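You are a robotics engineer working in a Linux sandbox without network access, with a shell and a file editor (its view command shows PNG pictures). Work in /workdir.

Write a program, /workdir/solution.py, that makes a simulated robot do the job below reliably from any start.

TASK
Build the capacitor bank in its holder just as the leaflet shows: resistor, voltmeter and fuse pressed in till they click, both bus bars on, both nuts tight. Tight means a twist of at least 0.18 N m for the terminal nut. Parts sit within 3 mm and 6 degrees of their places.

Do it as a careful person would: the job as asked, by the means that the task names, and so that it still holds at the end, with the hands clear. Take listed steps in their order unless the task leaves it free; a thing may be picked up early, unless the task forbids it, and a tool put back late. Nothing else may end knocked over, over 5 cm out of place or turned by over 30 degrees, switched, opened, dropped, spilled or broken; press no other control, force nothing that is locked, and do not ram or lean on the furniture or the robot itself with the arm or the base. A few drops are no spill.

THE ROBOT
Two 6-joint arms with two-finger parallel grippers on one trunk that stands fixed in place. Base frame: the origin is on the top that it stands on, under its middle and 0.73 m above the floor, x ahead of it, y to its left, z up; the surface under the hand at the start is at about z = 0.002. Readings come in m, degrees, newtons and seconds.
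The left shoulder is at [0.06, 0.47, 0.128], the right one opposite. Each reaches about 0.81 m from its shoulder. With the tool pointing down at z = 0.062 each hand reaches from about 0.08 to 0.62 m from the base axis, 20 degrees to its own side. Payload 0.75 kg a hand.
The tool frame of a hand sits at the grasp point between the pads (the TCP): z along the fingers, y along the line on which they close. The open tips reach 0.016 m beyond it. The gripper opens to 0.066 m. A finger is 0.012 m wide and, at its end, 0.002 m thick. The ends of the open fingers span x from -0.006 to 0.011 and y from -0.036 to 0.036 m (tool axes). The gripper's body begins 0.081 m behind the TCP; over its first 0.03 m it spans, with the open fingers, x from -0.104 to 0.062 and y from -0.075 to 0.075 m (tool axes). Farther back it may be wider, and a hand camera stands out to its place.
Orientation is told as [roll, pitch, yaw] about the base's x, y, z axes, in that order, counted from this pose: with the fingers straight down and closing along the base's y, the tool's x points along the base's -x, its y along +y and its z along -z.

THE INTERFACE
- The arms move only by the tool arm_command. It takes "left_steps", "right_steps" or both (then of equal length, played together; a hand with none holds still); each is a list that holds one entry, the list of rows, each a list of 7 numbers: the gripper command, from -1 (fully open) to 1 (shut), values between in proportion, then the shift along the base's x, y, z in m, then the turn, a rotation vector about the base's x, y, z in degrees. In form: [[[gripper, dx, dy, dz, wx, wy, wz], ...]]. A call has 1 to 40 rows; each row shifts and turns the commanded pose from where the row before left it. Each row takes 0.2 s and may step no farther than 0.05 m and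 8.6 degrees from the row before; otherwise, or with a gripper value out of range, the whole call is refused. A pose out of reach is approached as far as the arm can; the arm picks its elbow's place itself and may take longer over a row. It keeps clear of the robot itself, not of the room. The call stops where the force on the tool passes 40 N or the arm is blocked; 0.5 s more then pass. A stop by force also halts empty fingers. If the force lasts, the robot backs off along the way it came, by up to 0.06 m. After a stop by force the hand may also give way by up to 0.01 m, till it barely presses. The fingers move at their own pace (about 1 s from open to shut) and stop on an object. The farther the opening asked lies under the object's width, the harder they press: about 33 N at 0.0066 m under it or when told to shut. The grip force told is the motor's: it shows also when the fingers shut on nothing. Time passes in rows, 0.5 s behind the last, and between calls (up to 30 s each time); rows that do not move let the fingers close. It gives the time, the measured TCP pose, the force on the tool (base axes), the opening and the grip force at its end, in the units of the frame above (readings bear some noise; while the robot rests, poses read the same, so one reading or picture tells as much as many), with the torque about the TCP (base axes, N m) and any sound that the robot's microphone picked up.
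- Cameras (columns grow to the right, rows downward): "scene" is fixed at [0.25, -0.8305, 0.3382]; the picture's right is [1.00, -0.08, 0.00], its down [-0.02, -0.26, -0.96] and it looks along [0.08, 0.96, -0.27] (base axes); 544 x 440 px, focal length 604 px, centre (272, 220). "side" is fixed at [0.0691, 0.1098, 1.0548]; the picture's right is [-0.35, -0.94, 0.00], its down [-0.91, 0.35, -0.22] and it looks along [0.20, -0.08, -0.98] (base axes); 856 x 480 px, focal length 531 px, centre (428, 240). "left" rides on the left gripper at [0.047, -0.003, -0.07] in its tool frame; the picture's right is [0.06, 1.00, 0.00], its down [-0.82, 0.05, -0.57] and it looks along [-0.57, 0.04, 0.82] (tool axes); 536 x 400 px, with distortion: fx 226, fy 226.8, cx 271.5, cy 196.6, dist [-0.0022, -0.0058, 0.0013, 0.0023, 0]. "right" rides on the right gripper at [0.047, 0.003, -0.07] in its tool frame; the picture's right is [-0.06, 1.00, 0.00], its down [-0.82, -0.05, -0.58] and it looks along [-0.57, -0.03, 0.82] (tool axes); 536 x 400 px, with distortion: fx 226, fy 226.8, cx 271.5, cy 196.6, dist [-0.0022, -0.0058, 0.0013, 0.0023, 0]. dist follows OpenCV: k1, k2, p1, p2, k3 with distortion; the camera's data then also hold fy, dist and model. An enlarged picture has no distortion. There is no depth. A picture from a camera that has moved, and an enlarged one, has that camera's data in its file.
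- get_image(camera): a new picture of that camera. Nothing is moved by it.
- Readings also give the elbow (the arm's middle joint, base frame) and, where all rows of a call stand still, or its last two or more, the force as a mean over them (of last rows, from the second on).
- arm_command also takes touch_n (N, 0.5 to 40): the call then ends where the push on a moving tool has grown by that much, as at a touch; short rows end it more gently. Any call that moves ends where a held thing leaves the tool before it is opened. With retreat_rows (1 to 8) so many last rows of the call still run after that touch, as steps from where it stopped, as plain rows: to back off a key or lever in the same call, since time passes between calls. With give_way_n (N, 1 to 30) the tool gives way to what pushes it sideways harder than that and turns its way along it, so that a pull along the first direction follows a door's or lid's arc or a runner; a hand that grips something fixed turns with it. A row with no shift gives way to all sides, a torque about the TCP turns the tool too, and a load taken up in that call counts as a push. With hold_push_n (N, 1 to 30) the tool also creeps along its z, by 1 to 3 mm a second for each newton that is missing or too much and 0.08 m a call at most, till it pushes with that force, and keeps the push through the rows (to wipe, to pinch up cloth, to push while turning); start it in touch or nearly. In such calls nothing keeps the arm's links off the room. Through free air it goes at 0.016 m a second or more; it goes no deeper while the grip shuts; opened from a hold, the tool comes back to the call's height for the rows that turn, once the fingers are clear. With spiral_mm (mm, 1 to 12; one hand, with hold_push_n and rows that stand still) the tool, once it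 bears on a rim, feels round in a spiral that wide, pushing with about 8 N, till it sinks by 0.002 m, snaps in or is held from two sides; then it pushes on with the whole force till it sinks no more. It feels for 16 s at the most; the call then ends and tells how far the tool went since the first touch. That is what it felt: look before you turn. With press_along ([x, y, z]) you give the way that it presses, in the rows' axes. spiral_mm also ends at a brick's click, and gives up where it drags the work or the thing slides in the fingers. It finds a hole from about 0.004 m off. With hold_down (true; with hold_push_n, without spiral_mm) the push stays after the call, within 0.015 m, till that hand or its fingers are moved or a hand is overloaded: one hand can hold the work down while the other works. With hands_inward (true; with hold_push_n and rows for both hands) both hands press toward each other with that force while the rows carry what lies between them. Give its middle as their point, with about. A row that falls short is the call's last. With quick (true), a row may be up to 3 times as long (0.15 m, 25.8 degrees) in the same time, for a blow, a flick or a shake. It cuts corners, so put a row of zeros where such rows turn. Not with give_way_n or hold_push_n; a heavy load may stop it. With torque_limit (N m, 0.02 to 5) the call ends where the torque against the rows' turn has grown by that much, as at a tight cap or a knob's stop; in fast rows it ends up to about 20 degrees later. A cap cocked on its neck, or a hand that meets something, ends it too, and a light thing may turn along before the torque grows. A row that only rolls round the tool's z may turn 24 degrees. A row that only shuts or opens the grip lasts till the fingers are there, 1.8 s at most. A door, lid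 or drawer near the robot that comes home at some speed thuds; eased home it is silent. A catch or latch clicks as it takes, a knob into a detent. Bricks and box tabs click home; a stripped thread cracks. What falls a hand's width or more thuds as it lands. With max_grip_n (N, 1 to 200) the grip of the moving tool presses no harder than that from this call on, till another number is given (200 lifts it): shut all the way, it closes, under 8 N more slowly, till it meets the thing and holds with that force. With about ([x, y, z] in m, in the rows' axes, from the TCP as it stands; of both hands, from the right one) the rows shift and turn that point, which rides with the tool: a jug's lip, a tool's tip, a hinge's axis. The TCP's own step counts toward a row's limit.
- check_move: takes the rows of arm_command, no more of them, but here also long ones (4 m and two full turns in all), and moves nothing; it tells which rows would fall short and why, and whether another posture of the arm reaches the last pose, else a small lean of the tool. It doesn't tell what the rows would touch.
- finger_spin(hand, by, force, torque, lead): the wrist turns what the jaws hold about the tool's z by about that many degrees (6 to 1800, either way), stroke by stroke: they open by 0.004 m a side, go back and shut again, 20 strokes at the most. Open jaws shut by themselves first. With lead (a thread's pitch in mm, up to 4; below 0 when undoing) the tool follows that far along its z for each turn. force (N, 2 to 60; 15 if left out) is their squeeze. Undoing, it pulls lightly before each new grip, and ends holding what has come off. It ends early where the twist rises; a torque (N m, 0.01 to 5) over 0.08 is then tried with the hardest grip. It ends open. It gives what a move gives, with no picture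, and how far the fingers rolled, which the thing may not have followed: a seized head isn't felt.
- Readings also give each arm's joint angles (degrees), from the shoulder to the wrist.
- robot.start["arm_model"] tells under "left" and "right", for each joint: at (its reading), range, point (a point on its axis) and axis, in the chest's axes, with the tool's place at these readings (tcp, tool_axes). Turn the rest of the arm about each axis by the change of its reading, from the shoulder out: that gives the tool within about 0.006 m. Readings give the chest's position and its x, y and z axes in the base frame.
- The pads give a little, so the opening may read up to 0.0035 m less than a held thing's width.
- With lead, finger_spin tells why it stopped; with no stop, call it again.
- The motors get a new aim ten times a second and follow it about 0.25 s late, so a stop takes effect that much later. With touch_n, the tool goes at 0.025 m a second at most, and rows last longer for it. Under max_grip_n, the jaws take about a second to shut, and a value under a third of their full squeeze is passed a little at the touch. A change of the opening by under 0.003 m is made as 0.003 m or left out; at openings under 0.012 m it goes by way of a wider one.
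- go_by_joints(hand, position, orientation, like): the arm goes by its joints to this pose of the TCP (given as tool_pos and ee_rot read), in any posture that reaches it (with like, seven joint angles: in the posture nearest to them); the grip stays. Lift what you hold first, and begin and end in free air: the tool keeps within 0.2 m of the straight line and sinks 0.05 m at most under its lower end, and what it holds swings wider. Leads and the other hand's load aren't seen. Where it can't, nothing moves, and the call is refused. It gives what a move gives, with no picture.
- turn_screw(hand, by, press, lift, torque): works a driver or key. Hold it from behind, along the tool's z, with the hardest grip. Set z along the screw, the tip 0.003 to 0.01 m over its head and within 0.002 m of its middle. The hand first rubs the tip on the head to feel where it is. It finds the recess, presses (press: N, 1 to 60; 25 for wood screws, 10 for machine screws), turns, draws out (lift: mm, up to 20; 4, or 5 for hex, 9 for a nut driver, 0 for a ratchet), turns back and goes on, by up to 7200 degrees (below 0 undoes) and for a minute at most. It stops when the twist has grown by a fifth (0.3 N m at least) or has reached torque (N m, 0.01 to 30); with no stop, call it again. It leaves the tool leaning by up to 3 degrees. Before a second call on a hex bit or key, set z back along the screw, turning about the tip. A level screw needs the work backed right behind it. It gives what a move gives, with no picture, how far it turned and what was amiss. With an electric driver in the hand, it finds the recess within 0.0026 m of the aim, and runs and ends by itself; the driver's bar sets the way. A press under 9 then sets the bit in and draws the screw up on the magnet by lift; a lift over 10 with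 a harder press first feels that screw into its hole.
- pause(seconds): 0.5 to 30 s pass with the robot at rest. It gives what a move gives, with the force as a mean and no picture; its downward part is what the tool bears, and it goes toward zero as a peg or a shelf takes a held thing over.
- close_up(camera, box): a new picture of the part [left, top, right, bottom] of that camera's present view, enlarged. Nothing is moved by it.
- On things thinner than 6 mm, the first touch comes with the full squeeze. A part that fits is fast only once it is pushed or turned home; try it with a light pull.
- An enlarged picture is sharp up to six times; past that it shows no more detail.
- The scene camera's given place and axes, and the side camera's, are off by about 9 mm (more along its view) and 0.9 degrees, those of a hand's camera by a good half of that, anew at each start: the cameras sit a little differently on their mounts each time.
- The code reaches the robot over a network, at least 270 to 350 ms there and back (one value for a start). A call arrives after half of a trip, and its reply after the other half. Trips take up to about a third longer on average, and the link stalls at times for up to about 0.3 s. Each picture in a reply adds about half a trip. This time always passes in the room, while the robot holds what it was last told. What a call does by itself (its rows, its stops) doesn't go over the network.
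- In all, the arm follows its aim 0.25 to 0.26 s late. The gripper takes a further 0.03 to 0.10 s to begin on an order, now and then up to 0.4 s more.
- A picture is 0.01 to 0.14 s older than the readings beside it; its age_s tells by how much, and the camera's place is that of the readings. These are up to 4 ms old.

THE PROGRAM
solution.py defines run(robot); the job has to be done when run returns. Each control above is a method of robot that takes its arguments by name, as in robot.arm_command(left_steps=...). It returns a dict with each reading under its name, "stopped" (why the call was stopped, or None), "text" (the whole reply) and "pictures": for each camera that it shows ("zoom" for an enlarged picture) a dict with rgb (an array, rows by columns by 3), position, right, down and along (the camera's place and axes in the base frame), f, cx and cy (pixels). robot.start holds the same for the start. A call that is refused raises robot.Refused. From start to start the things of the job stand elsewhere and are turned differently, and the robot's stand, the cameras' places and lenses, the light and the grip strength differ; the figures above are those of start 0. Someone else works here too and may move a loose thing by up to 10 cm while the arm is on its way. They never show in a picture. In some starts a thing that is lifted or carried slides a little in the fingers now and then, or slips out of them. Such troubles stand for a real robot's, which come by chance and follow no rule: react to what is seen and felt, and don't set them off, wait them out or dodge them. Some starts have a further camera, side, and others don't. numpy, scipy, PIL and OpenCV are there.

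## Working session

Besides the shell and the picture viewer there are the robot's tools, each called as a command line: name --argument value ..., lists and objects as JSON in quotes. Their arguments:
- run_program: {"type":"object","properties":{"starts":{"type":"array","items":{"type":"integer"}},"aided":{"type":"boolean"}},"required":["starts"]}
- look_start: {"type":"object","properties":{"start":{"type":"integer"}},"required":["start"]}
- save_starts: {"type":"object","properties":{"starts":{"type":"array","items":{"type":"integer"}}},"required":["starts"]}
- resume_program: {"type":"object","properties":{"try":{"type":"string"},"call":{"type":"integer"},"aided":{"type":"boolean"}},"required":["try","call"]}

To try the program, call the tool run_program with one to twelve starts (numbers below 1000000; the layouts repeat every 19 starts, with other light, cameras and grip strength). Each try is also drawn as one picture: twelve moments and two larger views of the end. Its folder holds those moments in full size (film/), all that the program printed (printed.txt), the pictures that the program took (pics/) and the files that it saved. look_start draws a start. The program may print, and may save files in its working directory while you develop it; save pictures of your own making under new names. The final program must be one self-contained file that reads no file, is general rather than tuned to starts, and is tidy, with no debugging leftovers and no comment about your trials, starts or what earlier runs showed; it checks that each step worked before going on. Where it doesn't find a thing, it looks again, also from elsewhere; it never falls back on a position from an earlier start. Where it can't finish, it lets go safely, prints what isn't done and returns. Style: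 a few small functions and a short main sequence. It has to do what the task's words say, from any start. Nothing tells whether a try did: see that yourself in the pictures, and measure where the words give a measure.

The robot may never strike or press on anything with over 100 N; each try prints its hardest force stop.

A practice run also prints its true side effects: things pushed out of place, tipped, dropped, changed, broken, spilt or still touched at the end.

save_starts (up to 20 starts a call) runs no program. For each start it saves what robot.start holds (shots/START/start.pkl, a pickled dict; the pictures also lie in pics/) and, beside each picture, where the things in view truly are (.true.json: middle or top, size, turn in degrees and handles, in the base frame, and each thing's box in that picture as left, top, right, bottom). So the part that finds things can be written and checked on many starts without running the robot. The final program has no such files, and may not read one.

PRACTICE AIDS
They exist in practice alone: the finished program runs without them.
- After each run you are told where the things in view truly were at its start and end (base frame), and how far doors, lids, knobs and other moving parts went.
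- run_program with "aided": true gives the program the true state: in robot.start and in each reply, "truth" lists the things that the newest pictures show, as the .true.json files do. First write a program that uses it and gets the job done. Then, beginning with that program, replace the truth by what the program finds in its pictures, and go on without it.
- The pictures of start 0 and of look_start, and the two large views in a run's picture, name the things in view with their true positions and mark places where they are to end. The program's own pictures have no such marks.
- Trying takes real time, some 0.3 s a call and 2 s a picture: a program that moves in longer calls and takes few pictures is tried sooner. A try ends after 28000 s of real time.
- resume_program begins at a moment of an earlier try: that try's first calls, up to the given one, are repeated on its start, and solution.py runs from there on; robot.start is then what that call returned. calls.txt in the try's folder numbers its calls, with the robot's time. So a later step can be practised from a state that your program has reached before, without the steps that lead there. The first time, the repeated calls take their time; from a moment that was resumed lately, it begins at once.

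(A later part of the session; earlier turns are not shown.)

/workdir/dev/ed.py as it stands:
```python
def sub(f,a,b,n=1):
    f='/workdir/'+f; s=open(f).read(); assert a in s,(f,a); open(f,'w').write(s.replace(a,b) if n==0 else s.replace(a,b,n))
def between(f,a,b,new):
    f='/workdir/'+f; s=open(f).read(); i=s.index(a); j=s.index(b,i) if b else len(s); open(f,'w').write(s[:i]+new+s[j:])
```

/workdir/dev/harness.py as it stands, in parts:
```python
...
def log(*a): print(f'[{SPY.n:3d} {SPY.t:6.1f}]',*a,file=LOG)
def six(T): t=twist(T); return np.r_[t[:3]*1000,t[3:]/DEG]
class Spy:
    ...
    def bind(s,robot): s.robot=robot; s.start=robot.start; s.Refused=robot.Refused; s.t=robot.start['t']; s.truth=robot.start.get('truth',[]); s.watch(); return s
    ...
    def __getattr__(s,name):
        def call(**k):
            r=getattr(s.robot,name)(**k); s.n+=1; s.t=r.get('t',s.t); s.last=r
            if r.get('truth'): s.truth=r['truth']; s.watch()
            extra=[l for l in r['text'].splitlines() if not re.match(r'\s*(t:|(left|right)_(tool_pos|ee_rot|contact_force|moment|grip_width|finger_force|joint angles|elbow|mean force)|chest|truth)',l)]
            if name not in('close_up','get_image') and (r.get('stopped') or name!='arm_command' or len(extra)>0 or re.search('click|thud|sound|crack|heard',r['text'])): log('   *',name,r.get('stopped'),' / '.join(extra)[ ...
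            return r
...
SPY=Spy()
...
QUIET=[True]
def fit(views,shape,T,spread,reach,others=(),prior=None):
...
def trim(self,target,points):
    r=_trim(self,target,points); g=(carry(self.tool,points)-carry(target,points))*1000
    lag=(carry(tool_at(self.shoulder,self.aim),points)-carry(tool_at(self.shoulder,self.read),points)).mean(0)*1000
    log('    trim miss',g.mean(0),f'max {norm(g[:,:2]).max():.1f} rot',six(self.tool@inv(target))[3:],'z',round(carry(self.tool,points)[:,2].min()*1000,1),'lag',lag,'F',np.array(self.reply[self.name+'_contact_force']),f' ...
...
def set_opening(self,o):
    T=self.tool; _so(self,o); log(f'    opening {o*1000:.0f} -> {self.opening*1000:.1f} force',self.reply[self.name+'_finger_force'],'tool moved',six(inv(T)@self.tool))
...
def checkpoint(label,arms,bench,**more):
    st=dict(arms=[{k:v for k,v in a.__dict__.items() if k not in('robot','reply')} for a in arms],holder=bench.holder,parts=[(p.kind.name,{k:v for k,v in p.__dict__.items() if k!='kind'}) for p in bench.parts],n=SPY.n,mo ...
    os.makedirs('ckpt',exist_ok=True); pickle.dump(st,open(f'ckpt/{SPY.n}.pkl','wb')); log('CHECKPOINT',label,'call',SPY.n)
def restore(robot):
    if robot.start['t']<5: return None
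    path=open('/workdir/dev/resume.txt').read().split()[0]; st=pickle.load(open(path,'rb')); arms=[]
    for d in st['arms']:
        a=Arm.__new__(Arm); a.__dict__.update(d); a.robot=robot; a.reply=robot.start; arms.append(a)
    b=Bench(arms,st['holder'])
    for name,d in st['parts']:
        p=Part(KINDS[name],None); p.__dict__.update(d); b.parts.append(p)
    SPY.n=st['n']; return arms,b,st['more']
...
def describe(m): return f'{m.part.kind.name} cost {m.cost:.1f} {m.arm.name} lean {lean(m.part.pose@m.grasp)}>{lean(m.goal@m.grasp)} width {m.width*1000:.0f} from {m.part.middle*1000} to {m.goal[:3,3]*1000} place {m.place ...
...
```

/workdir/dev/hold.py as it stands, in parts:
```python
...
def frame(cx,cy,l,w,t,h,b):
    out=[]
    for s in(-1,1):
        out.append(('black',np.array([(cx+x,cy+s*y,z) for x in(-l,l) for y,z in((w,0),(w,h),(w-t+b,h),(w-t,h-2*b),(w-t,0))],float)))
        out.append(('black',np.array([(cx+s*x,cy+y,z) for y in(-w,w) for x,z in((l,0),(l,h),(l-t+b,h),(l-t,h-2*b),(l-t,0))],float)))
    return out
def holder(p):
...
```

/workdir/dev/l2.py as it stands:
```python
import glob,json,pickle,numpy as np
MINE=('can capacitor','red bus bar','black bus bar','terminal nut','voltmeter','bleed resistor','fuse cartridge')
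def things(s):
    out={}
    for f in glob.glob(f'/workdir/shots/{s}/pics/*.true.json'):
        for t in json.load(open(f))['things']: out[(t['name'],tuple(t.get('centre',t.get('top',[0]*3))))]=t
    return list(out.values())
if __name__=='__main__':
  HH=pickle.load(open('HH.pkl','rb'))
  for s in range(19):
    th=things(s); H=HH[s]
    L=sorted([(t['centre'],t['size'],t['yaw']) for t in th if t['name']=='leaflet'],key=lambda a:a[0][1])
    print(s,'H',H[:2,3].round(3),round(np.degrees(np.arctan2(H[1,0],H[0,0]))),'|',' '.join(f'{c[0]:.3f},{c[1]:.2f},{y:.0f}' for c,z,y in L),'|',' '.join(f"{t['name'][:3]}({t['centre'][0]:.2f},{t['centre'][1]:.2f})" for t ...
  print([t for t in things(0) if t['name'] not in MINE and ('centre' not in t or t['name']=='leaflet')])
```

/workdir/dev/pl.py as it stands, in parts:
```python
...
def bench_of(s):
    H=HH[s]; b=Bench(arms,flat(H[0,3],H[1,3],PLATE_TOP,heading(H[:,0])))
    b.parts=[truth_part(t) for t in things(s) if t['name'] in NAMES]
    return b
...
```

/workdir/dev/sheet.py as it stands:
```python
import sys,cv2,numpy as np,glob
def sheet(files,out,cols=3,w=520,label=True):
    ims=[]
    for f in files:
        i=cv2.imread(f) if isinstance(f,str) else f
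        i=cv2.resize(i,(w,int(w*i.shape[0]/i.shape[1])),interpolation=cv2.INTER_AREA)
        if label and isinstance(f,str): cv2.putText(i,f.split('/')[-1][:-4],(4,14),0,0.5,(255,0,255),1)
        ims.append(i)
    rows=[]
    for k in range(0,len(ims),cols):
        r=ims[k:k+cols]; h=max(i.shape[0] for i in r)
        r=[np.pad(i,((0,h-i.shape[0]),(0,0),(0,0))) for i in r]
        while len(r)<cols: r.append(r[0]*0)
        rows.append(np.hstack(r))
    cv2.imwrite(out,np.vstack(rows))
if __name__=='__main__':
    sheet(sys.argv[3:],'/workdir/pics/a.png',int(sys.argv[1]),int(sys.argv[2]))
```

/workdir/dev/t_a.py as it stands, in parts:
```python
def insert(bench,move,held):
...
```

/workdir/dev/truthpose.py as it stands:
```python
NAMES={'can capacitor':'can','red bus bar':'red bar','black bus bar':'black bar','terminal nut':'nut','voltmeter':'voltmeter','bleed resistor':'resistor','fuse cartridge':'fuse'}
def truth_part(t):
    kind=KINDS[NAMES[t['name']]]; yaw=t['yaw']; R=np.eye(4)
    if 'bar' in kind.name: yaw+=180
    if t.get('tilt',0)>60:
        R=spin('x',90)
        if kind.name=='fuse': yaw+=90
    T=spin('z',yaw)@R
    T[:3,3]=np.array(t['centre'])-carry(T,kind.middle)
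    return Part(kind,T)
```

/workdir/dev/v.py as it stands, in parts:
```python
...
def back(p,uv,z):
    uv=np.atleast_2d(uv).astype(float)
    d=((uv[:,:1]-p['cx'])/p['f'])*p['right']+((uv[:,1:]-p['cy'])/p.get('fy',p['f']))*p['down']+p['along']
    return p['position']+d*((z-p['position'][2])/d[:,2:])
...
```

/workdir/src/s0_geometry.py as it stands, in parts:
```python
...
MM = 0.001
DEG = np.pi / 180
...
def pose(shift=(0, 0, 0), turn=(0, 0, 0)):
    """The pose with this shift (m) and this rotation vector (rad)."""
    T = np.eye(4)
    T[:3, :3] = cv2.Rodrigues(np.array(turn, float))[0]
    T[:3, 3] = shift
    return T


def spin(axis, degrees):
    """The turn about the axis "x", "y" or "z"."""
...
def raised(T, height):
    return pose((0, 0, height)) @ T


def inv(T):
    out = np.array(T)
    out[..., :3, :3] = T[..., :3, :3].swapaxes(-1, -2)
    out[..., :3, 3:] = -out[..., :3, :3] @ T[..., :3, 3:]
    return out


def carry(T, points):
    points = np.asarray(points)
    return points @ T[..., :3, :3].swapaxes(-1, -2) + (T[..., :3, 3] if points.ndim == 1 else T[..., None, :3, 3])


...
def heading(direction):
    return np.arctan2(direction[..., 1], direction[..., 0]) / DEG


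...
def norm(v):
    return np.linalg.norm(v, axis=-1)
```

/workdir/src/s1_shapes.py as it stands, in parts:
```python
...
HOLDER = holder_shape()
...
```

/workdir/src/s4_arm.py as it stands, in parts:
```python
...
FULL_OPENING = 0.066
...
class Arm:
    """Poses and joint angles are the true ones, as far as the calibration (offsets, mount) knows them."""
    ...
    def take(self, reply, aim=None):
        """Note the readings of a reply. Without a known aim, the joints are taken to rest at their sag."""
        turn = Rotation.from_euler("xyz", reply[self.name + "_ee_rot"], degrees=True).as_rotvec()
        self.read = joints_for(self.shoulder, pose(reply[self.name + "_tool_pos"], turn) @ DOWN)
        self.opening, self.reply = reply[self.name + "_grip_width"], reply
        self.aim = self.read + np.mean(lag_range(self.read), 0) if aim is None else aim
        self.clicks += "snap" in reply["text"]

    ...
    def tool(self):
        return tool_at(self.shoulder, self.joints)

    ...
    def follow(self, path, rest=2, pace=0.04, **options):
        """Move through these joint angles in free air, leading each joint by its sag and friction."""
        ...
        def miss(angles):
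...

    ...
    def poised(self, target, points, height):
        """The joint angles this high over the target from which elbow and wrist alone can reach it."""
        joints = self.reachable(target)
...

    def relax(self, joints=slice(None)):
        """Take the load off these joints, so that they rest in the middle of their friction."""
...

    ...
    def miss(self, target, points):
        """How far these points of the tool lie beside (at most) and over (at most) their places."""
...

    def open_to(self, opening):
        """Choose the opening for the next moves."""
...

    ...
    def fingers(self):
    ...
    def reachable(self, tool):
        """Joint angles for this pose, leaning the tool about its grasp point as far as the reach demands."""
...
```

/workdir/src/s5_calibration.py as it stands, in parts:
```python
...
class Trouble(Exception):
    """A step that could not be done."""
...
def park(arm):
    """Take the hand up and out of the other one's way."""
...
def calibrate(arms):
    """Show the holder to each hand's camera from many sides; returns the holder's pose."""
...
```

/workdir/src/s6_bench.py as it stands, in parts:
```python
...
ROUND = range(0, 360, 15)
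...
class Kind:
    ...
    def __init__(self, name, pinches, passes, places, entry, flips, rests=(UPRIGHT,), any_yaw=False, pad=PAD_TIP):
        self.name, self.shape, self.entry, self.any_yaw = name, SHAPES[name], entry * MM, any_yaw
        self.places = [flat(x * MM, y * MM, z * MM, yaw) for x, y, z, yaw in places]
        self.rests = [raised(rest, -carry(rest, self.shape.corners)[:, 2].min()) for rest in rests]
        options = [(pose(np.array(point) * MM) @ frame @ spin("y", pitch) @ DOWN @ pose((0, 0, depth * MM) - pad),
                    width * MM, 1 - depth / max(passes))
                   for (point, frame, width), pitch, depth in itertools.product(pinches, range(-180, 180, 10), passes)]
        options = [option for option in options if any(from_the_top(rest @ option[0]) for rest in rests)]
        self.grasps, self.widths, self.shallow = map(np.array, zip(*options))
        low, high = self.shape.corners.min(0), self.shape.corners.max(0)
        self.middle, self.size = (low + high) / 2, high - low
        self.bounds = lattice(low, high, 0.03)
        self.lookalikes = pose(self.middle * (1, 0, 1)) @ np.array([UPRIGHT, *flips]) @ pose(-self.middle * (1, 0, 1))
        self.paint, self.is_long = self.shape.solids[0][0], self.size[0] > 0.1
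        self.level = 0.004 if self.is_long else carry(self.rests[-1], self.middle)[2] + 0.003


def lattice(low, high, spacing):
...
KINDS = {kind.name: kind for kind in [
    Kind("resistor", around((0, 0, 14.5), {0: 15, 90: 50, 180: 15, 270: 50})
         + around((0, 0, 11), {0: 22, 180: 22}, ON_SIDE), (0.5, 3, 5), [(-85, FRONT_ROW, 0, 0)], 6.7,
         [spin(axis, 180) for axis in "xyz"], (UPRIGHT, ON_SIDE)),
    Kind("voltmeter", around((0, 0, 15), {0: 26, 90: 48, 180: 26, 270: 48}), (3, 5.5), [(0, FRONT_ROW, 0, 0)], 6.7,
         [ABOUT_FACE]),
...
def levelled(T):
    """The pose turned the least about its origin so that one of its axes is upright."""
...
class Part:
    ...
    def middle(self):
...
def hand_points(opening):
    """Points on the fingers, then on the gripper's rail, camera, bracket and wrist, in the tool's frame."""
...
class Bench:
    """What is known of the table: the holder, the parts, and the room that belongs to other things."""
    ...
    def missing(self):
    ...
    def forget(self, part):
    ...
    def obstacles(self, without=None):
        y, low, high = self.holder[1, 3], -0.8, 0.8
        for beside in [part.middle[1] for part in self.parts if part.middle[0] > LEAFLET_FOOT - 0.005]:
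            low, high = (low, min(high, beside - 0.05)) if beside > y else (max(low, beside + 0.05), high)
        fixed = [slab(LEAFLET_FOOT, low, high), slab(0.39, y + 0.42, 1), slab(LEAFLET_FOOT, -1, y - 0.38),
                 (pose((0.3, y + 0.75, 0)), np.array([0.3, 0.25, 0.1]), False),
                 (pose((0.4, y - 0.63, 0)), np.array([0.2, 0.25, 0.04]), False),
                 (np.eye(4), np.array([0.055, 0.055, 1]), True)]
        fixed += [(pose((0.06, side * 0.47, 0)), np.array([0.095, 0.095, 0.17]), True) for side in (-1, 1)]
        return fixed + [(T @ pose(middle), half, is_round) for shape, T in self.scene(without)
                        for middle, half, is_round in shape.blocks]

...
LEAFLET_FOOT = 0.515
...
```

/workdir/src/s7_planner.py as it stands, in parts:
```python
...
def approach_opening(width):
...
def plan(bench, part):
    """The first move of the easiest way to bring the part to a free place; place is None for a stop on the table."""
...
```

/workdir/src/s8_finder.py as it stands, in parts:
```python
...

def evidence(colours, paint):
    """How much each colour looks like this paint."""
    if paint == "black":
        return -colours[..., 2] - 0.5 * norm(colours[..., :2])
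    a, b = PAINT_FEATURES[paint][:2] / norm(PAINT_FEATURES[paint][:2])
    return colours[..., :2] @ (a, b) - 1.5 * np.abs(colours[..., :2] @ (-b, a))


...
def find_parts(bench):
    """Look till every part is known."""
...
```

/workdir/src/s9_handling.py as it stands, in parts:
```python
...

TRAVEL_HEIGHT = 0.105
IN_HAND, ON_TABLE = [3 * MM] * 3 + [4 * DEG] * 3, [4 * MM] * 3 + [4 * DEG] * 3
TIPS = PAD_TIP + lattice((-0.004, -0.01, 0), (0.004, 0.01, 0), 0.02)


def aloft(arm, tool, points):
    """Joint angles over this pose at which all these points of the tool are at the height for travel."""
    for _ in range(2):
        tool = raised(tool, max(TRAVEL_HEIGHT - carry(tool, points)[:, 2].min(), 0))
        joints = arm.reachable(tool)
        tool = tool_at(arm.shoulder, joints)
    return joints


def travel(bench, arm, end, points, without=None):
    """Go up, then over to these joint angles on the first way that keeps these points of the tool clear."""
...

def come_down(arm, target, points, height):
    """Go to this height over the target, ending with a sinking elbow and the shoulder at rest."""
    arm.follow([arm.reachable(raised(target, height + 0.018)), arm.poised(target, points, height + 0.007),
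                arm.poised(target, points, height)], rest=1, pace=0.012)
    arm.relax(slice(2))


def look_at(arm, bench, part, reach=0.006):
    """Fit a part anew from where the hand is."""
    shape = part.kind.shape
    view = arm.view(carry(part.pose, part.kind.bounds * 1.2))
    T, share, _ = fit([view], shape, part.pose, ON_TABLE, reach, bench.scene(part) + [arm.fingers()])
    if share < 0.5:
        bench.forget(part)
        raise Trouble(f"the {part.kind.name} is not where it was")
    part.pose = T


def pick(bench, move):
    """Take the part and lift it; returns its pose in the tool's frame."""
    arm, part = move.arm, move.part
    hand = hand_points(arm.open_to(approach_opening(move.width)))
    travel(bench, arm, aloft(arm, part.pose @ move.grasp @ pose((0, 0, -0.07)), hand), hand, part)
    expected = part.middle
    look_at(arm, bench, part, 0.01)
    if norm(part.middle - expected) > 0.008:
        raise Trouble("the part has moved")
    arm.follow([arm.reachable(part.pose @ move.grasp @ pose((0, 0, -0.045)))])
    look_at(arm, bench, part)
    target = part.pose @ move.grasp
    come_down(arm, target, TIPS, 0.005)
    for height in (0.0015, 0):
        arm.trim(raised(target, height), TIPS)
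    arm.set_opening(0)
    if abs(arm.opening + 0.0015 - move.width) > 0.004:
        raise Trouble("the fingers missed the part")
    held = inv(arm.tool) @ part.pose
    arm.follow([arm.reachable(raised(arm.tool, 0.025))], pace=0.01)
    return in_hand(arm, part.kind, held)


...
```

```bash
cd /workdir; cat /tmp/a.txt | tail -2; grep -v "joints allow" runs/018_start2/log.txt | sed -n '/^\[269/,$p' | grep -v "fit \(examine\|look_at\|in_hand\)\|TRUTH\|CHECKP" | cut -c1-150 | awk 'NR<=36 || (NR>=108 && NR<=160)'
```

```text
6 1.0s res 8.7: R-10>-10 L-40>50 L0>0 | vol 0.3: R0>0 | fus 10.5: R-10>-10(c4) R50>-40 R0>0 | can 0.2: L0>0 | can 0.9: L-10>-10 | can 2.2: L-20>-20 | can 2.3: L-20>-20 R0>0 | bla 4.0: L-30>-30 L0>0 | red 3.1: R-20>-20 R0>0 | nut 0.4: R0>0 | nut 3.2: R-10>-10 L0>0
7 0.7s res 9.5: R0>0 L-40>50(c5) L0>0 | vol 1.1: R10>10 | fus 12.6: L20>20 L-40>50 | can 0.1: L0>0 | can 0.1: L0>0 | can 0.3: L0>0 | can 1.3: L-10>-10 | bla 2.5: L-10>-10 | red 3.8: R20>20 L0>0 | nut 0.2: R0>0 | nut 2.7: L-10>-10 L0>0
[269  544.5]     trim miss [1.1 0.9 0.9] max 1.5 rot [-1.8  0.8  0.2] z 27.9 lag [-0.4  1.2  8.6] F [2.  3.9 3.1] short 0.1
[270  545.7]     trim miss [ 0.2 -0.3 -0. ] max 0.4 rot [-2.   0.9  0.1] z 25.0 lag [-0.3  1.7  9. ] F [3.4 5.  2.8] short -0.4
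[271  547.0]     trim miss [-0.9 -0.3 -0.9] max 0.9 rot [-1.7  1.1 -0.1] z 22.7 lag [ 0.6  2.  10.1] F [3.1 4.9 2.3] short -1.1
[272  548.3]     trim miss [-0.8 -0.2  0.4] max 0.8 rot [-1.7  1.1 -0.1] z 22.5 lag [1.2 2.2 9.7] F [2.1 2.8 2.8] short 0.4
[273  549.6]     trim miss [-0.2  0.8  0.1] max 0.8 rot [-1.3  0.7 -0.1] z 20.3 lag [1.3 1.4 9.9] F [3.5 5.4 1.6] short -0.2
[274  550.9]     trim miss [ 0.5 -0.5  0.1] max 0.7 rot [-1.3  0.6 -0.2] z 17.8 lag [ 0.8  2.1 10.2] F [4.  5.2 3.6] short -0.2
[275  552.3]     trim miss [ 0.5 -0.6  1. ] max 0.9 rot [-1.   0.3 -0.2] z 13.9 lag [0.4 2.8 9.9] F [5.5 8.1 6.8] short 0.2
[276  554.0]     trim miss [ 0.5 -0.6  4.4] max 0.8 rot [-0.2  0.   0. ] z 13.5 lag [-0.   3.3  6.3] F [-0.1 -2.5  6.6] short 3.7
[277  555.5]     trim miss [ 0.8 -0.1  4.5] max 0.8 rot [ 0.2 -0.1 -0.1] z 13.0 lag [-0.6  3.3  2.6] F [ 1.6  0.8 15.4] short 3.7
[278  556.9]     trim miss [1.  0.5 4.1] max 1.2 rot [ 0.7 -0.4 -0. ] z 11.9 lag [-1.5  2.7 -0.7] F [ 1.2  0.9 17. ] short 3.3
[279  558.4]    * arm_command None heard: snap
[279  558.4]     trim miss [1.2 0.5 1.3] max 1.4 rot [ 1.2 -0.7 -0.2] z 8.1 lag [-2.7  2.2 -1.1] F [ 1.6  1.5 16.5] short 0.5
[279  558.4] over goal [ 1.4 -1.8]
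[281  560.9]     opening 28 -> 28.5 force 0.0 tool moved [-0.1 -0.   0.   0.   0.   0. ]
[283  563.0] RESULT [ 0.1  0.9 -1.5  2.1  1.  -0. ] (array([314., -75.,  26.]), [(28.0, 1)]) goal [314.5 -76.8  26.2]
[283  563.0] MOVE can cost 1.6 left lean 0>0 width 40 from [356.5 264.3  36.3] to [373.2  89.6  10. ] place 0
[291  587.6]     trim miss [0.6 1.2 0.3] max 1.3 rot [ 0.3  0.7 -0.1] z 37.5 lag [ 1.2 -2.6  6.7] F [ 3.4 -2.5  1.4] short -0.1
[292  588.8]     trim miss [0.8 1.1 1.6] max 1.4 rot [0.2 0.5 0. ] z 37.3 lag [ 0.6 -3.5  5.4] F [ 2.3 -1.3  2.5] short 1.3
[293  590.8]     opening 0 -> 38.7 force 33.2 tool moved [-0.1 -1.5  1.1  0.4 -0.3 -0.2]
[295  592.7] held [-0.8 -0.4  0.5 -0.7  0.5 -1.2]
[300  600.6] held [-0.5 -0.1  0.5 -0.3  0.1 -0.9]
[301  600.6]   fit insert holder share 0.82 moved [ 0.1 -0.  -0.4  0.3  0.  -0.2] at [372.8   8.5   9.6]
[302  603.4]     trim miss [1.3 1.3 0.6] max 1.8 rot [0.9 1.3 0.1] z 31.5 lag [ 0.6 -4.8 11.8] F [ 5.3 -5.4  0.9] short -0.7
[303  604.7]     trim miss [-0.8 -0.5 -0.6] max 1.0 rot [0.4 1.7 0. ] z 27.8 lag [ 1.6 -4.1 12.8] F [ 4.6 -6.   1.9] short -1.0
[304  606.0]     trim miss [-0.7 -0.8  1.3] max 1.1 rot [0.3 1.6 0. ] z 27.8 lag [ 2.2 -3.3 11.6] F [ 2.7 -3.7  0. ] short 1.1
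[305  607.2]     trim miss [-0.4  0.1 -0.9] max 0.5 rot [ 0.4  1.5 -0.1] z 24.2 lag [ 2.6 -3.6 12.9] F [ 4.6 -5.7  1.6] short -1.3
[306  608.5]     trim miss [-0.4  0.2  0.5] max 0.5 rot [ 0.4  1.5 -0.1] z 24.1 lag [ 3.  -3.9 12.4] F [ 3.9 -4.1 -0.1] short 0.5
[307  609.8]     trim miss [ 1.1 -0.2  1.4] max 1.2 rot [0.3 1.1 0.2] z 23.0 lag [ 1.9 -3.8 11.5] F [ 4.3 -5.2  1. ] short 1.0
[308  611.1]     trim miss [ 0.2 -0.1  1.5] max 0.2 rot [0.3 1.  0.1] z 20.7 lag [ 2.  -3.8 10.6] F [ 4.  -5.   3.2] short 0.9
[309  612.5]     trim miss [-0.2  0.2  0.5] max 0.3 rot [-0.  1. -0.] z 16.3 lag [ 2.3 -4.  10.8] F [ 2.4 -4.3  1.7] short -0.3
[310  614.0]     trim miss [0.  0.3 2. ] max 0.3 rot [-0.1  0.8 -0. ] z 13.4 lag [ 2.3 -4.3  9.6] F [ 3.1 -3.6  1.6] short 1.3
[311  615.5]     trim miss [-0.1 -0.   1.2] max 0.1 rot [-0.4  0.7 -0.1] z 9.5 lag [ 2.4 -4.3  9.1] F [ 7.3 -8.7  6.8] short 0.4
[312  617.0]     trim miss [ 0.3 -0.4  4. ] max 0.6 rot [-0.9  0.2  0.1] z 9.3 lag [ 2.2 -3.9  5.9] F [ 4.5 -6.  10.3] short 3.3
[313  618.5]     trim miss [ 0.5 -0.7  3.8] max 0.9 rot [-1.2  0.   0.1] z 8.9 lag [ 1.7 -3.2  2.7] F [ 3.4 -3.1 12.7] short 3.2
[314  619.7]     trim miss [ 0.7 -0.9  3.7] max 1.2 rot [-1.5 -0.2  0.2] z 8.7 lag [ 1.1 -2.5 -0.4] F [ 1.  -2.8 15.8] short 3.1
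[314  619.7] over goal [ 1.2 -0.3]
[435  834.7]     trim miss [-0.1 -0.  -1.6] max 0.2 rot [-0.5  0.8  0.1] z 20.5 lag [ 3.7  4.1 21.1] F [5.2 6.7 1.6] short -2.3
[436  836.0]     trim miss [-0.3 -0.1  0.2] max 0.5 rot [-0.5  0.8  0.2] z 19.8 lag [ 4.   4.3 21. ] F [3.8 6.7 2.7] short 0.1
[437  837.5]     trim miss [-0.4 -0.1  1.9] max 0.5 rot [-0.4  0.8  0.3] z 16.7 lag [ 4.5  4.4 19.9] F [4.4 7.2 2.7] short 1.1
[438  839.0]     trim miss [-0.3 -0.1 -1.6] max 0.4 rot [-0.4  0.7 -0.3] z 10.2 lag [ 4.8  4.6 22.2] F [10.  13.1  6.5] short -2.3
[439  840.4]     trim miss [-0.1 -0.   4.4] max 0.2 rot [-0.2  0.5 -0.3] z 10.2 lag [ 4.9  4.8 18.5] F [ 8.  10.8  9.4] short 3.7
[440  841.9]     trim miss [-0.1  0.1  4.3] max 0.2 rot [-0.1  0.4 -0.2] z 10.2 lag [ 5.   4.8 14.9] F [ 6.8  8.1 11.9] short 3.6
[441  843.2]     trim miss [0.  0.2 4.2] max 0.3 rot [ 0.2  0.1 -0.2] z 10.1 lag [ 5.   4.6 11.4] F [ 5.1  5.6 15.1] short 3.5
[441  843.2] over goal [0.3 0.2]
[443  845.7]     opening 50 -> 49.8 force 0.0 tool moved [-0.1  2.2  2.7 -0.1  0.2 -0.1]
[445  847.8] RESULT [-0.  -0.4 -0.1 -0.2  0.2  0.1] (array([369., -17.,  45.]), [(-90.0, 0)]) goal [369.9 -18.2  45.3]
[445  847.8] MOVE black bar cost 1.8 left lean -2>0 width 12 from [231.9 165.8  14.5] to [363.   35.6  73.3] place 0
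[453  864.9]     trim miss [-0.5 -0.6  0.3] max 0.8 rot [ 0.8  0.3 -0.2] z 13.1 lag [ 1.9 -1.3  5.5] F [ 1.7 -2.9  2.7] short 0.1
[454  866.2]     trim miss [-0.7 -0.2  0.8] max 0.7 rot [ 0.8  0.3 -0.2] z 12.1 lag [ 2.5 -1.2  4.9] F [ 1.4 -2.3  2.5] short 0.6
[455  867.6]     opening 0 -> 13.2 force 32.3 tool moved [-0.1  0.5  0.4 -0.3 -0.2 -0.1]
[457  869.5] held [-0.1 -0.   0.6  2.2  1.2 -0. ]
[462  876.9] held [-0.  -0.1  0.6  1.4  1.3 -0.1]
[463  876.9]   fit insert holder share 0.89 moved [ 0.1  0.2 -0.3 -0.  -0.1 -0. ] at [373.    8.5   9.7]
[464  879.6]     trim miss [ 0.  -1.   3.4] max 1.0 rot [ 0.4  0.1 -0. ] z 95.3 lag [ 0.5 -0.4 10.8] F [-0.8  0.1  2. ] short 2.6
[465  881.1]     trim miss [-0.5  0.2  0.3] max 0.7 rot [ 0.5  0.2 -0. ] z 89.6 lag [ 1.1 -0.8 11.3] F [ 3.8 -5.8  1.6] short -0.5
[466  882.3]     trim miss [-0.1  0.3  0.3] max 0.3 rot [ 0.4  0.1 -0.1] z 87.7 lag [ 1.1 -1.1 11.3] F [ 3.8 -4.7  2.2] short -0.0
[467  883.6]     trim miss [ 1.  -0.  -0.4] max 1.2 rot [ 0.3 -0.2 -0.1] z 85.7 lag [ 0.1 -1.1 12. ] F [ 4.9 -5.9  2.2] short -0.7
[468  884.9]     trim miss [0.4 0.2 0.6] max 0.7 rot [0.3 0.  0.1] z 85.2 lag [-0.2 -1.4 11.6] F [ 3.  -5.7  2.6] short 0.4
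[469  886.2]     trim miss [-0.2  1.1  0.1] max 1.3 rot [0.4 0.1 0.2] z 82.6 lag [ 0.1 -2.4 11.9] F [ 4.7 -6.6  1.7] short -0.3
[470  887.4]     trim miss [0.3 0.3 1.4] max 0.8 rot [ 0.2 -0.1  0.2] z 81.8 lag [-0.1 -2.6 10.9] F [ 2.1 -4.1  1.7] short 1.0
[471  888.9]     trim miss [ 0.1  0.5 -1.8] max 0.9 rot [ 0.1 -0.1 -0.3] z 75.2 lag [-0.1 -3.1 13.4] F [ 4.8 -5.   1.6] short -2.5
[472  890.4]     trim miss [ 0.6 -0.2  3.3] max 0.7 rot [-0.2 -0.2  0.1] z 72.9 lag [-0.6 -2.9 11. ] F [ 4.7 -6.7  3.5] short 2.5
[473  891.6]     trim miss [ 0.7 -0.4  4.4] max 0.8 rot [-0.5 -0.4  0. ] z 72.0 lag [-1.2 -2.5  7.3] F [ 6.8 -8.  10.6] short 3.6
[474  892.9]     trim miss [ 0.7 -0.6  4.6] max 0.9 rot [-0.9 -0.7  0. ] z 71.3 lag [-1.8 -2.   3.5] F [ 5.8 -6.9 12.8] short 3.9
[474  892.9] over goal [0.9 0.6]
[476  896.4]     opening 22 -> 22.2 force 0.1 tool moved [-0.3  0.1  0.7 -0.1 -0.2  0. ]
[478  898.5] RESULT [-0.   0.8  1.   0.8  0.9  0. ] (array([363.,  36.,  87.]), [(90.0, 0)]) goal [363.2  35.6  86.4]
[478  898.5] MOVE red bar cost 2.0 right lean -1>0 width 12 from [ 175.  -164.4   14.1] to [382.7 -18.4  73.3] place 0
[486  915.7]     trim miss [ 0.3 -1.  -0.1] max 1.1 rot [-1.1  0.4  0.1] z 10.4 lag [0.4 4.1 6.4] F [-1.7  1.5  3.2] short -0.0
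[487  917.0]     trim miss [0.4 0.2 0.4] max 0.5 rot [-0.7  0.3  0.1] z 9.4 lag [0.1 3.7 6.2] F [1.5 1.1 1.5] short 0.2
[488  918.7]     opening 0 -> 13.2 force 33.5 tool moved [ 0.1  0.   0.1 -0.1 -0.   0.2]
[490  920.5] held [ 2.7 -0.1  1.7  0.6 -0.4  0.1]
[495  932.3] held [ 2.3 -0.3 -1.9 -0.2  1.  -0.1]
[496  932.3]   fit insert holder share 0.94 moved [-0.1  0.2 -0.2  0.1 -0.1  0. ] at [373.    8.7   9.8]
[497  934.8]     trim miss [-0.6 -1.7 -2.5] max 2.1 rot [-0.2  1.5 -0.2] z 89.5 lag [ 0.8  3.2 16.5] F [-6.8 -7.7 -4.6] short -2.1
[498  936.0]     trim miss [-0.1 -0.3  1.8] max 0.7 rot [-0.   1.4 -0.2] z 91.7 lag [ 0.8  3.3 14.8] F [-11.4 -15.1  -5.7] short 1.8
[499  937.3]     trim miss [1.  1.2 3.1] max 1.6 rot [0.4 1.1 0. ] z 90.6 lag [-0.1  2.  12.3] F [3.8 4.6 3.6] short 2.5
[500  938.6]     trim miss [ 0.7  0.4 -1.7] max 0.9 rot [0.3 1.2 0.1] z 84.6 lag [-0.6  1.9 14.7] F [ 9.8 12.8  6.5] short -2.4
[501  939.9]     trim miss [ 0.6  0.4 -0.2] max 0.8 rot [0.3 1.3 0. ] z 84.6 lag [-1.1  1.5 14.8] F [ 8.8 10.9  4.6] short -0.2
[502  941.2]     trim miss [0.5 0.3 1.8] max 0.7 rot [0.4 1.3 0.1] z 84.4 lag [-1.5  1.3 13.3] F [3.5 4.3 4.6] short 1.6
[503  942.5]     trim miss [-0.  -0.2  4.4] max 0.4 rot [ 0.3  1.4 -0.1] z 84.6 lag [-1.3  1.6  9.5] F [10.4 12.8 10.8] short 3.7
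[504  944.0]     trim miss [0.3 0.4 5. ] max 0.7 rot [ 0.5  1.3 -0.1] z 84.2 lag [-1.6  1.1  5.3] F [ 7.3  9.  13.5] short 4.2
[505  945.4]     trim miss [0.5 0.7 4.9] max 1.2 rot [ 0.9  0.8 -0.2] z 83.4 lag [-2.   0.4  1.2] F [ 7.7  7.9 17.3] short 4.2
[506  946.7]     trim miss [0.6 1.  5.1] max 1.2 rot [ 1.2  0.6 -0.1] z 82.7 lag [-2.5 -0.6 -3.2] F [ 0.7  0.7 16.5] short 4.3
[506  946.7] over goal [ 1.2 12.1]
[508  949.2]     opening 22 -> 22.2 force 0.0 tool moved [ 0.5  0.5  1.  -0.1  0.1 -0. ]
[510  951.3] RESULT [ 0.4 -0.7 13.8 -1.7 -2.6 -0.2] (array([383., -13.,  96.]), [(-90.0, 1)]) goal [382.8 -18.2  86.6]
[510  951.3] MOVE nut cost 2.1 right lean 4>0 width 27 from [ 429.2 -141.5   12.7] to [ 382.3 -126.4   76.3] place 1
[517  976.0]     trim miss [-0.1 -0.2  0.7] max 0.2 rot [-0.5  0.4  0.2] z 11.6 lag [ 3.8  3.8 13.2] F [2.9 3.  0.8] short 0.5
```

```bash
cd /workdir/dev; OMP_NUM_THREADS=1 timeout 200 python3 pl.py 8 9; cd ..; grep -n "finger_spin" runs/018_start2/log.txt | cut -c1-420 | head -5; cat runs/018_start2/printed.txt | tail -30; ls runs/018_start2; cat runs/018_start2/calls.txt | tail -5
```

```text
8 0.7s res 7.0: L50>-40(c7) L0>0 | vol 1.9: R10>10 | fus 8.4: R0>0 R50>-40 R0>0 | can 0.1: L0>0 | can 0.1: L0>0 | can 0.4: L0>0 | can 2.2: L10>10 | bla 3.7: L10>10 | red 7.5: Rw-10>-10 R0>0 | nut 0.2: R0>0 | nut 2.1: R0>0 L0>0
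9 0.9s res 8.9: R10>10 L-40>50 L0>0 | vol 0.9: R0>0 | fus 9.5: R10>10 R50>-40 R0>0 | can 0.1: L0>0 | can 0.4: L10>10 | can 1.5: L-20>-20 | can 2.1: L-10>-10 R0>0 | bla 0.4: L0>0 | red 15.8: R-10>-10(c-4) | nut 0.9: R0>0 | nut 3.5: L10>10(c8) L0>0
490:[539 1025.5]    * finger_spin the grip shut on nothing fingers rolled: 148.0 / strokes: 2 / stopped: the grip shut on nothing
492:[540 1027.8]    * finger_spin the jaws are shut, and hold nothing fingers rolled: 0.0 / strokes: 0 / stopped: the jaws are shut, and hold nothing
494:[541 1030.2]    * finger_spin the jaws are shut, and hold nothing fingers rolled: 0.0 / strokes: 0 / stopped: the jaws are shut, and hold nothing
496:[542 1032.6]    * finger_spin the jaws are shut, and hold nothing fingers rolled: 0.0 / strokes: 0 / stopped: the jaws are shut, and hold nothing
620:[675 1351.1]    * finger_spin the arm has no room for the strokes fingers rolled: 193.0 / strokes: 5 / stopped: the arm has no room for the strokes
Traceback (most recent call last):
  File "solution.py", line 1307, in run
    m=min((plan(bench,p) for p in bench.parts if p.kind is kind and p.place is None),key=lambda m:m.cost); log('MOVE',describe(m))
ValueError: min() iterable argument is empty
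calls.txt
ckpt
film
film.png
fits
log.txt
pics
printed.txt
solution.py
783 1828.0 s close_up
784 1830.9 s arm_command
785 1831.3 s close_up
786 1833.3 s arm_command
787 1833.7 s close_up
```

```bash
cd /workdir/dev; cat > /tmp/q.py <<'EOF'
import sys; sys.path.insert(0,'/workdir/dev'); sys.argv=sys.argv[:1]
from pl import *
for s in (9,1,8,16,11):
    b=bench_of(s)
    print(s,b.holder[:2,3])
    for p in b.parts:
        if p.kind.is_long: print('  ',p.kind.name,p.middle,round(heading(p.pose[:,0])),'handle',carry(p.pose,np.array([-.027,0,0])))
EOF
OMP_NUM_THREADS=1 python3 /tmp/q.py; ls ../shots/9/pics
```

```text
9 [ 0.37 -0.02]
   red bar [ 0.49 -0.31  0.02] 177 handle [ 0.52 -0.31  0.  ]
   black bar [0.29 0.18 0.02] -111 handle [0.3  0.21 0.  ]
1 [ 0.38 -0.04]
   red bar [ 0.08 -0.19  0.01] -85 handle [ 0.08 -0.17  0.  ]
   black bar [0.21 0.19 0.02] -106 handle [0.21 0.22 0.  ]
8 [0.37 0.04]
   red bar [ 0.15 -0.03  0.01] 89 handle [ 0.15 -0.05  0.  ]
   black bar [0.13 0.24 0.01] 85 handle [0.13 0.22 0.  ]
16 [0.38 0.06]
   red bar [ 0.1  -0.1   0.01] -76 handle [ 0.09 -0.07  0.  ]
   black bar [0.25 0.21 0.02] -114 handle [0.26 0.24 0.  ]
11 [ 0.37 -0.04]
   red bar [ 0.15 -0.08  0.01] 67 handle [ 0.14 -0.11  0.  ]
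   black bar [0.26 0.06 0.02] -89 handle [0.26 0.09 0.  ]
000_left.json
000_left.png
000_left.true.json
000_right.json
000_right.png
000_right.true.json
000_scene.json
000_scene.png
000_scene.true.json
000_side.json
000_side.png
000_side.true.json
```

```bash
cd /workdir; python3 dev/sheet.py 2 800 shots/9/pics/000_side.png shots/9/pics/000_scene.png
```

```text
(no output)
```

View /workdir/pics/a.png

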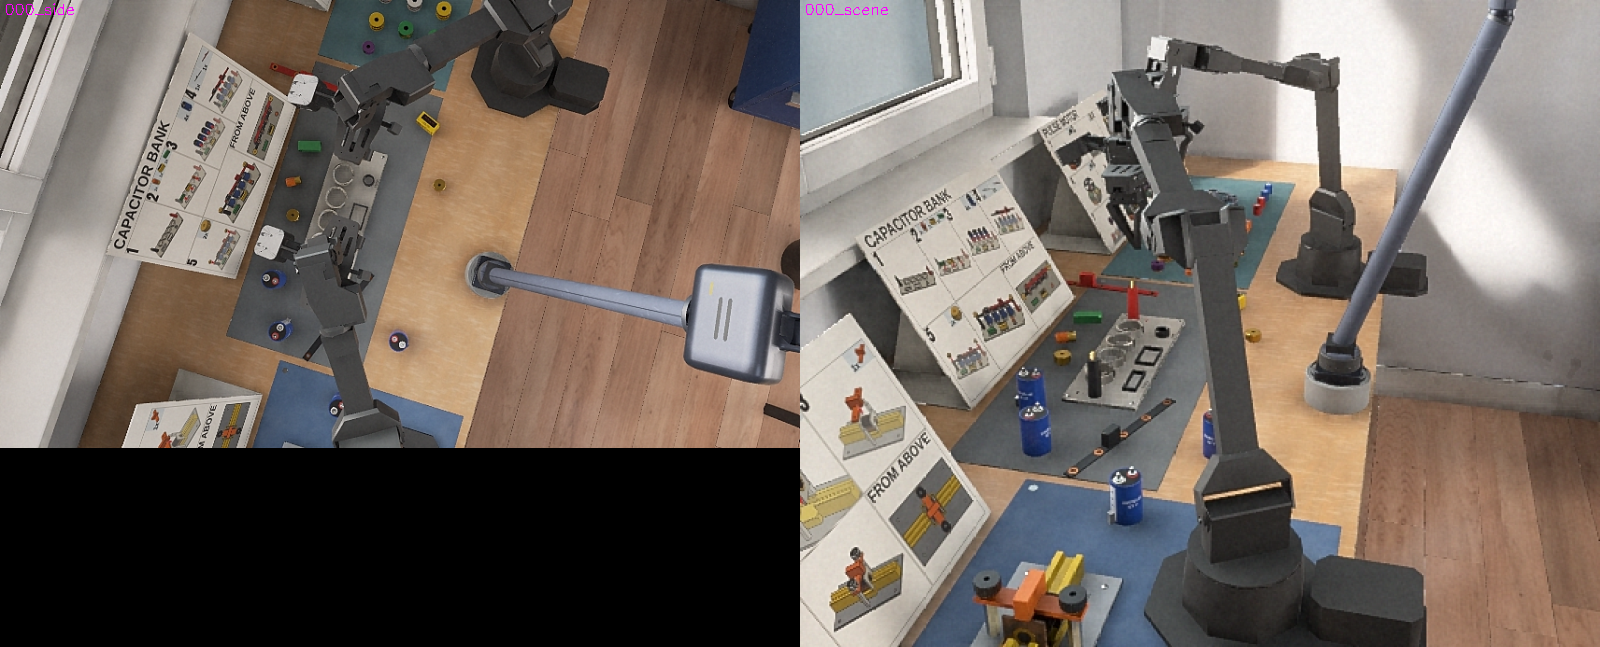

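```bash
cd /workdir; cat > /tmp/e.py <<'EOF'
import sys; sys.path.insert(0,'/workdir/dev')
from ed import *
sub('src/s6_bench.py','''        for beside in [part.middle[1] for part in self.parts if part.middle[0] > LEAFLET_FOOT - 0.005]:
            low, high = (low, min(high, beside - 0.05)) if beside > y else (max(low, beside + 0.05), high)
''','''        for depth, beside, _ in (point for part in self.parts for point in carry(part.pose, part.kind.bounds)):
            if depth > LEAFLET_FOOT + 0.015 and abs(beside - y) > 0.15:
                low, high = (low, min(high, beside - 0.04)) if beside > y else (max(low, beside + 0.04), high)
''')
sub('src/s6_bench.py','''        self.bounds = lattice(low, high, 0.03)
''','''        self.bounds, self.foot = lattice(low, high, 0.03), lattice(low, high * (1, 1, 0) + low * (0, 0, 1), 0.3)
''')
between('src/s9_handling.py','TRAVEL_HEIGHT =','TIPS =','''TRAVEL_HEIGHT = 0.105
IN_HAND = [3 * MM] * 3 + [4 * DEG] * 3
''')
sub('src/s8_finder.py','def evidence(','''ON_TABLE = [4 * MM] * 3 + [2.5 * DEG] * 3


def evidence(''')
between('src/s9_handling.py','def come_down(',None,'''def come_down(arm, target, points, height):
    """Go to this height over the target, ending with a sinking elbow and the shoulder at rest."""
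    arm.follow([arm.reachable(raised(target, height + 0.018)), arm.poised(target, points, height + 0.007),
                arm.poised(target, points, height)], rest=1, pace=0.012)
    arm.relax(slice(2))


def close_in(arm, target, points, height, within):
    """Sink in short steps to this height over the target, till the points are lined up with it."""
    for _ in range(9):
        beside, over = arm.miss(target, points)
        if over < height + 1.5 * MM and beside < within:
            break
        arm.trim(raised(target, min(over, max(height, over - 0.004))), points)


def push(arm, target, points, effort, step):
    """Sink toward the target and past it till it clicks, or the hand has fallen short by the effort (m) in all."""
    clicks, short = arm.clicks, 0
    for _ in range(20):
        short = max(short + arm.trim(raised(target, max(arm.miss(target, points)[1] - step, -0.012)), points), 0)
        if short > effort or arm.clicks > clicks or arm.reply["stopped"]:
            break
    arm.relax()
    return arm.clicks > clicks


def look_at(arm, bench, part, reach=0.006):
    """Fit a part anew from where the hand is; returns whether it was seen."""
    view, scene = arm.view(carry(part.pose, part.kind.bounds * 1.2)), bench.scene(part) + [arm.fingers()]
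    T, share, _ = fit([view], part.kind.shape, part.pose, ON_TABLE, reach, scene, levelled(part.pose))
    if share > 0.45:
        part.pose = T
    return share > 0.45


def pick(bench, move):
    """Take the part and lift it; returns its pose in the tool's frame."""
    arm, part, expected = move.arm, move.part, move.part.middle
    hand = hand_points(arm.open_to(approach_opening(move.width)))
    travel(bench, arm, aloft(arm, part.pose @ move.grasp @ pose((0, 0, -0.07)), hand), hand, part)
    if not look_at(arm, bench, part, 0.01):
        raise Lost(f"the {part.kind.name} is not where it was")
    if norm(part.middle - expected) > 0.008:
        raise Trouble(f"the {part.kind.name} has moved")
    arm.follow([arm.reachable(part.pose @ move.grasp @ pose((0, 0, -0.045)))])
    if not look_at(arm, bench, part):
        raise Lost(f"the {part.kind.name} is not where it was")
    target = part.pose @ move.grasp
    come_down(arm, target, TIPS, 0.007)
    close_in(arm, target, TIPS, 0, 1.3 * MM)
    arm.set_opening(0)
    if abs(arm.opening + 0.001 - move.width) > 0.004:
        raise Lost(f"the fingers missed the {part.kind.name}")
    held = inv(arm.tool) @ part.pose
    arm.follow([arm.reachable(raised(arm.tool, 0.025))], pace=0.01)
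    return in_hand(arm, move, held)


def in_hand(arm, move, held):
    """Where the part lies in the tool's frame now."""
    kind = move.part.kind
    if arm.opening < move.width - 0.006:
        raise Lost(f"the {kind.name} slipped out of the fingers")
    view = arm.view(carry(arm.tool @ held, kind.bounds * 1.2))
    T, share, _ = fit([view], kind.shape, arm.tool @ held, IN_HAND, 0.005, [arm.fingers()])
    if share < 0.4:
        raise Lost(f"the {kind.name} is not seen in the hand")
    return inv(arm.tool) @ T


def carry_over(bench, move, held):
    arm = move.arm
    points = np.vstack([hand_points(arm.opening), carry(held, move.part.kind.bounds)])
    travel(bench, arm, aloft(arm, move.goal @ inv(held), points), points, move.part)
    return in_hand(arm, move, held)


def let_go(move):
    """Open and draw back."""
    move.arm.set_opening(min(move.width + 0.01, FULL_OPENING))
    move.arm.follow([move.arm.reachable(move.arm.tool @ pose((0, 0, -0.045)))], pace=0.012)


def set_down(bench, move, held):
    arm, part = move.arm, move.part
    target, points = move.goal @ inv(held), carry(held, part.kind.bounds)
    come_down(arm, target, points, 0.012)
    close_in(arm, target, points, 0.004, 0.004)
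    push(arm, target, points, 0.006, 0.0035)
    part.pose = arm.tool @ held
    let_go(move)
    if not look_at(arm, bench, part):
        raise Lost(f"the {part.kind.name} did not stay where it was put")
''')
sub('src/s9_handling.py','def aloft(','''class Lost(Trouble):
    """The part is not where it should be."""


def aloft(''')
sub('dev/harness.py',"chest|truth)","chest|truth|.*joints allow a turn)")
sub('dev/harness.py',"a.robot=robot; a.reply","a.__dict__.setdefault('clicks',0); a.robot=robot; a.reply")
EOF
python3 /tmp/e.py
cat > src/sa_assembly.py <<'EOF'


# ---------------------------------------------------------------- fitting the parts into the holder

CLICKING = ("resistor", "voltmeter", "fuse")
NUDGES = np.array([(0, 0, 0), (0, 0, 0), (1.5, 0, 0), (-1.5, 0, 0), (0, 1.5, 0), (0, -1.5, 0)]) * MM


def line_up(bench, move, held):
    """Hover over the place and look: returns the place, and the part's pose in the tool's frame."""
    arm, kind = move.arm, move.part.kind
    come_down(arm, move.goal @ inv(held), carry(held, kind.foot), kind.entry + 0.015)
    held = in_hand(arm, move, held)
    view = arm.view(carry(move.goal, lattice((-0.07, -0.07, 0), (0.07, 0.07, 0), 1)))
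    scene = bench.scene(move.part)[1:] + [arm.fingers(), (kind.shape, arm.tool @ held)]
    holder, share, _ = fit([view], HOLDER, bench.holder, [2 * MM] * 3 + [0.5 * DEG] * 3, 0.003, scene)
    return (holder @ inv(bench.holder) @ move.goal if share > 0.5 else move.goal), held


def insert(bench, move, held):
    """Bring the held part into its place, a little to one side or the other if it catches."""
    arm, kind = move.arm, move.part.kind
    for nudge in NUDGES:
        goal, held = line_up(bench, move, held)
        target, points = pose(nudge) @ goal @ inv(held), carry(held, kind.foot)
        close_in(arm, target, points, kind.entry + 0.002, 0.8 * MM)
        clicked = push(arm, target, points, 0.032 if kind.name in CLICKING else 0.007, 0.005)
        if clicked if kind.name in CLICKING else arm.miss(target, points)[1] < 0.004:
            return
    raise Trouble(f"the {kind.name} does not go into its place")
EOF
cat > dev/t_n.py <<'EOF'
def run(robot):
    robot=SPY.bind(robot); st=restore(robot)
    if st: arms,bench,more=st
    else:
        arms=[Arm(robot,n) for n in('left','right')]
        for a in arms: park(a)
        bench=Bench(arms,calibrate(arms))
        seen={}
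        for t in robot.start['truth']:
            if t['name'] in NAMES: bench.parts.append(truth_part(t))
    QUIET[0]=False; kind=KINDS['nut']
    for _ in range(4):
        m=min((plan(bench,p) for p in bench.parts if p.kind is kind and p.place is None),key=lambda m:m.cost); log('MOVE',describe(m))
        try:
            held=carry_over(bench,m,pick(bench,m)); break
        except Lost as e:
            log('LOST',e); bench.forget(m.part); missing=bench.missing; bench.missing=lambda:[k for k in missing() if k is kind]; find_parts(bench)
    arm=m.arm
    best=min(ROUND,key=lambda y:abs(arm.reachable(m.goal@spin('z',y)@inv(held))[5]+40)); m=m._replace(goal=m.goal@spin('z',best))
    held=carry_over(bench,m,held)
    goal,held=line_up(bench,m,held); log('held',six(inv(m.grasp@held)))
    target,points=goal@inv(held),carry(held,kind.foot)
    close_in(arm,target,points,kind.entry+.002,.8*MM)
    push(arm,target,points,.005,.003)
    checkpoint('nut on',arms,bench,arm=arm.name,held=held,goal=goal)
    axis=np.array([[0,0,0.]])
    for k in range(7):
        r=arm.robot.finger_spin(hand=arm.name,by=360,force=15,torque=.25,lead=1.5); arm.take(r)
        log('spin',(arm.tool[:3,3]-target[:3,3])*1000,arm.joints,arm.opening,r[arm.name+'_moment'],r[arm.name+'_contact_force'],[(t['centre'],t['yaw'],t['tilt']) for t in SPY.truth if t['name']=='terminal nut'])
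        if r['stopped']: break
    checkpoint('spun',arms,bench,arm=arm.name,held=held,goal=goal)
    let_go(m)
EOF
python3 dev/build.py truthpose.py harness.py t_n.py; cd dev; OMP_NUM_THREADS=1 timeout 200 python3 pl.py 9
```

```text
1364 lines
9 0.8s res 8.9: R10>10 L-40>50 L0>0 | vol 0.9: R0>0 | fus 9.5: R10>10 R50>-40 R0>0 | can 0.1: L0>0 | can 0.4: L10>10 | can 1.5: L-20>-20 | can 2.1: L-10>-10 R0>0 | bla 0.4: L0>0 | red 0.8: R0>0 | nut 0.9: R0>0 | nut 3.5: L10>10(c8) L0>0
```

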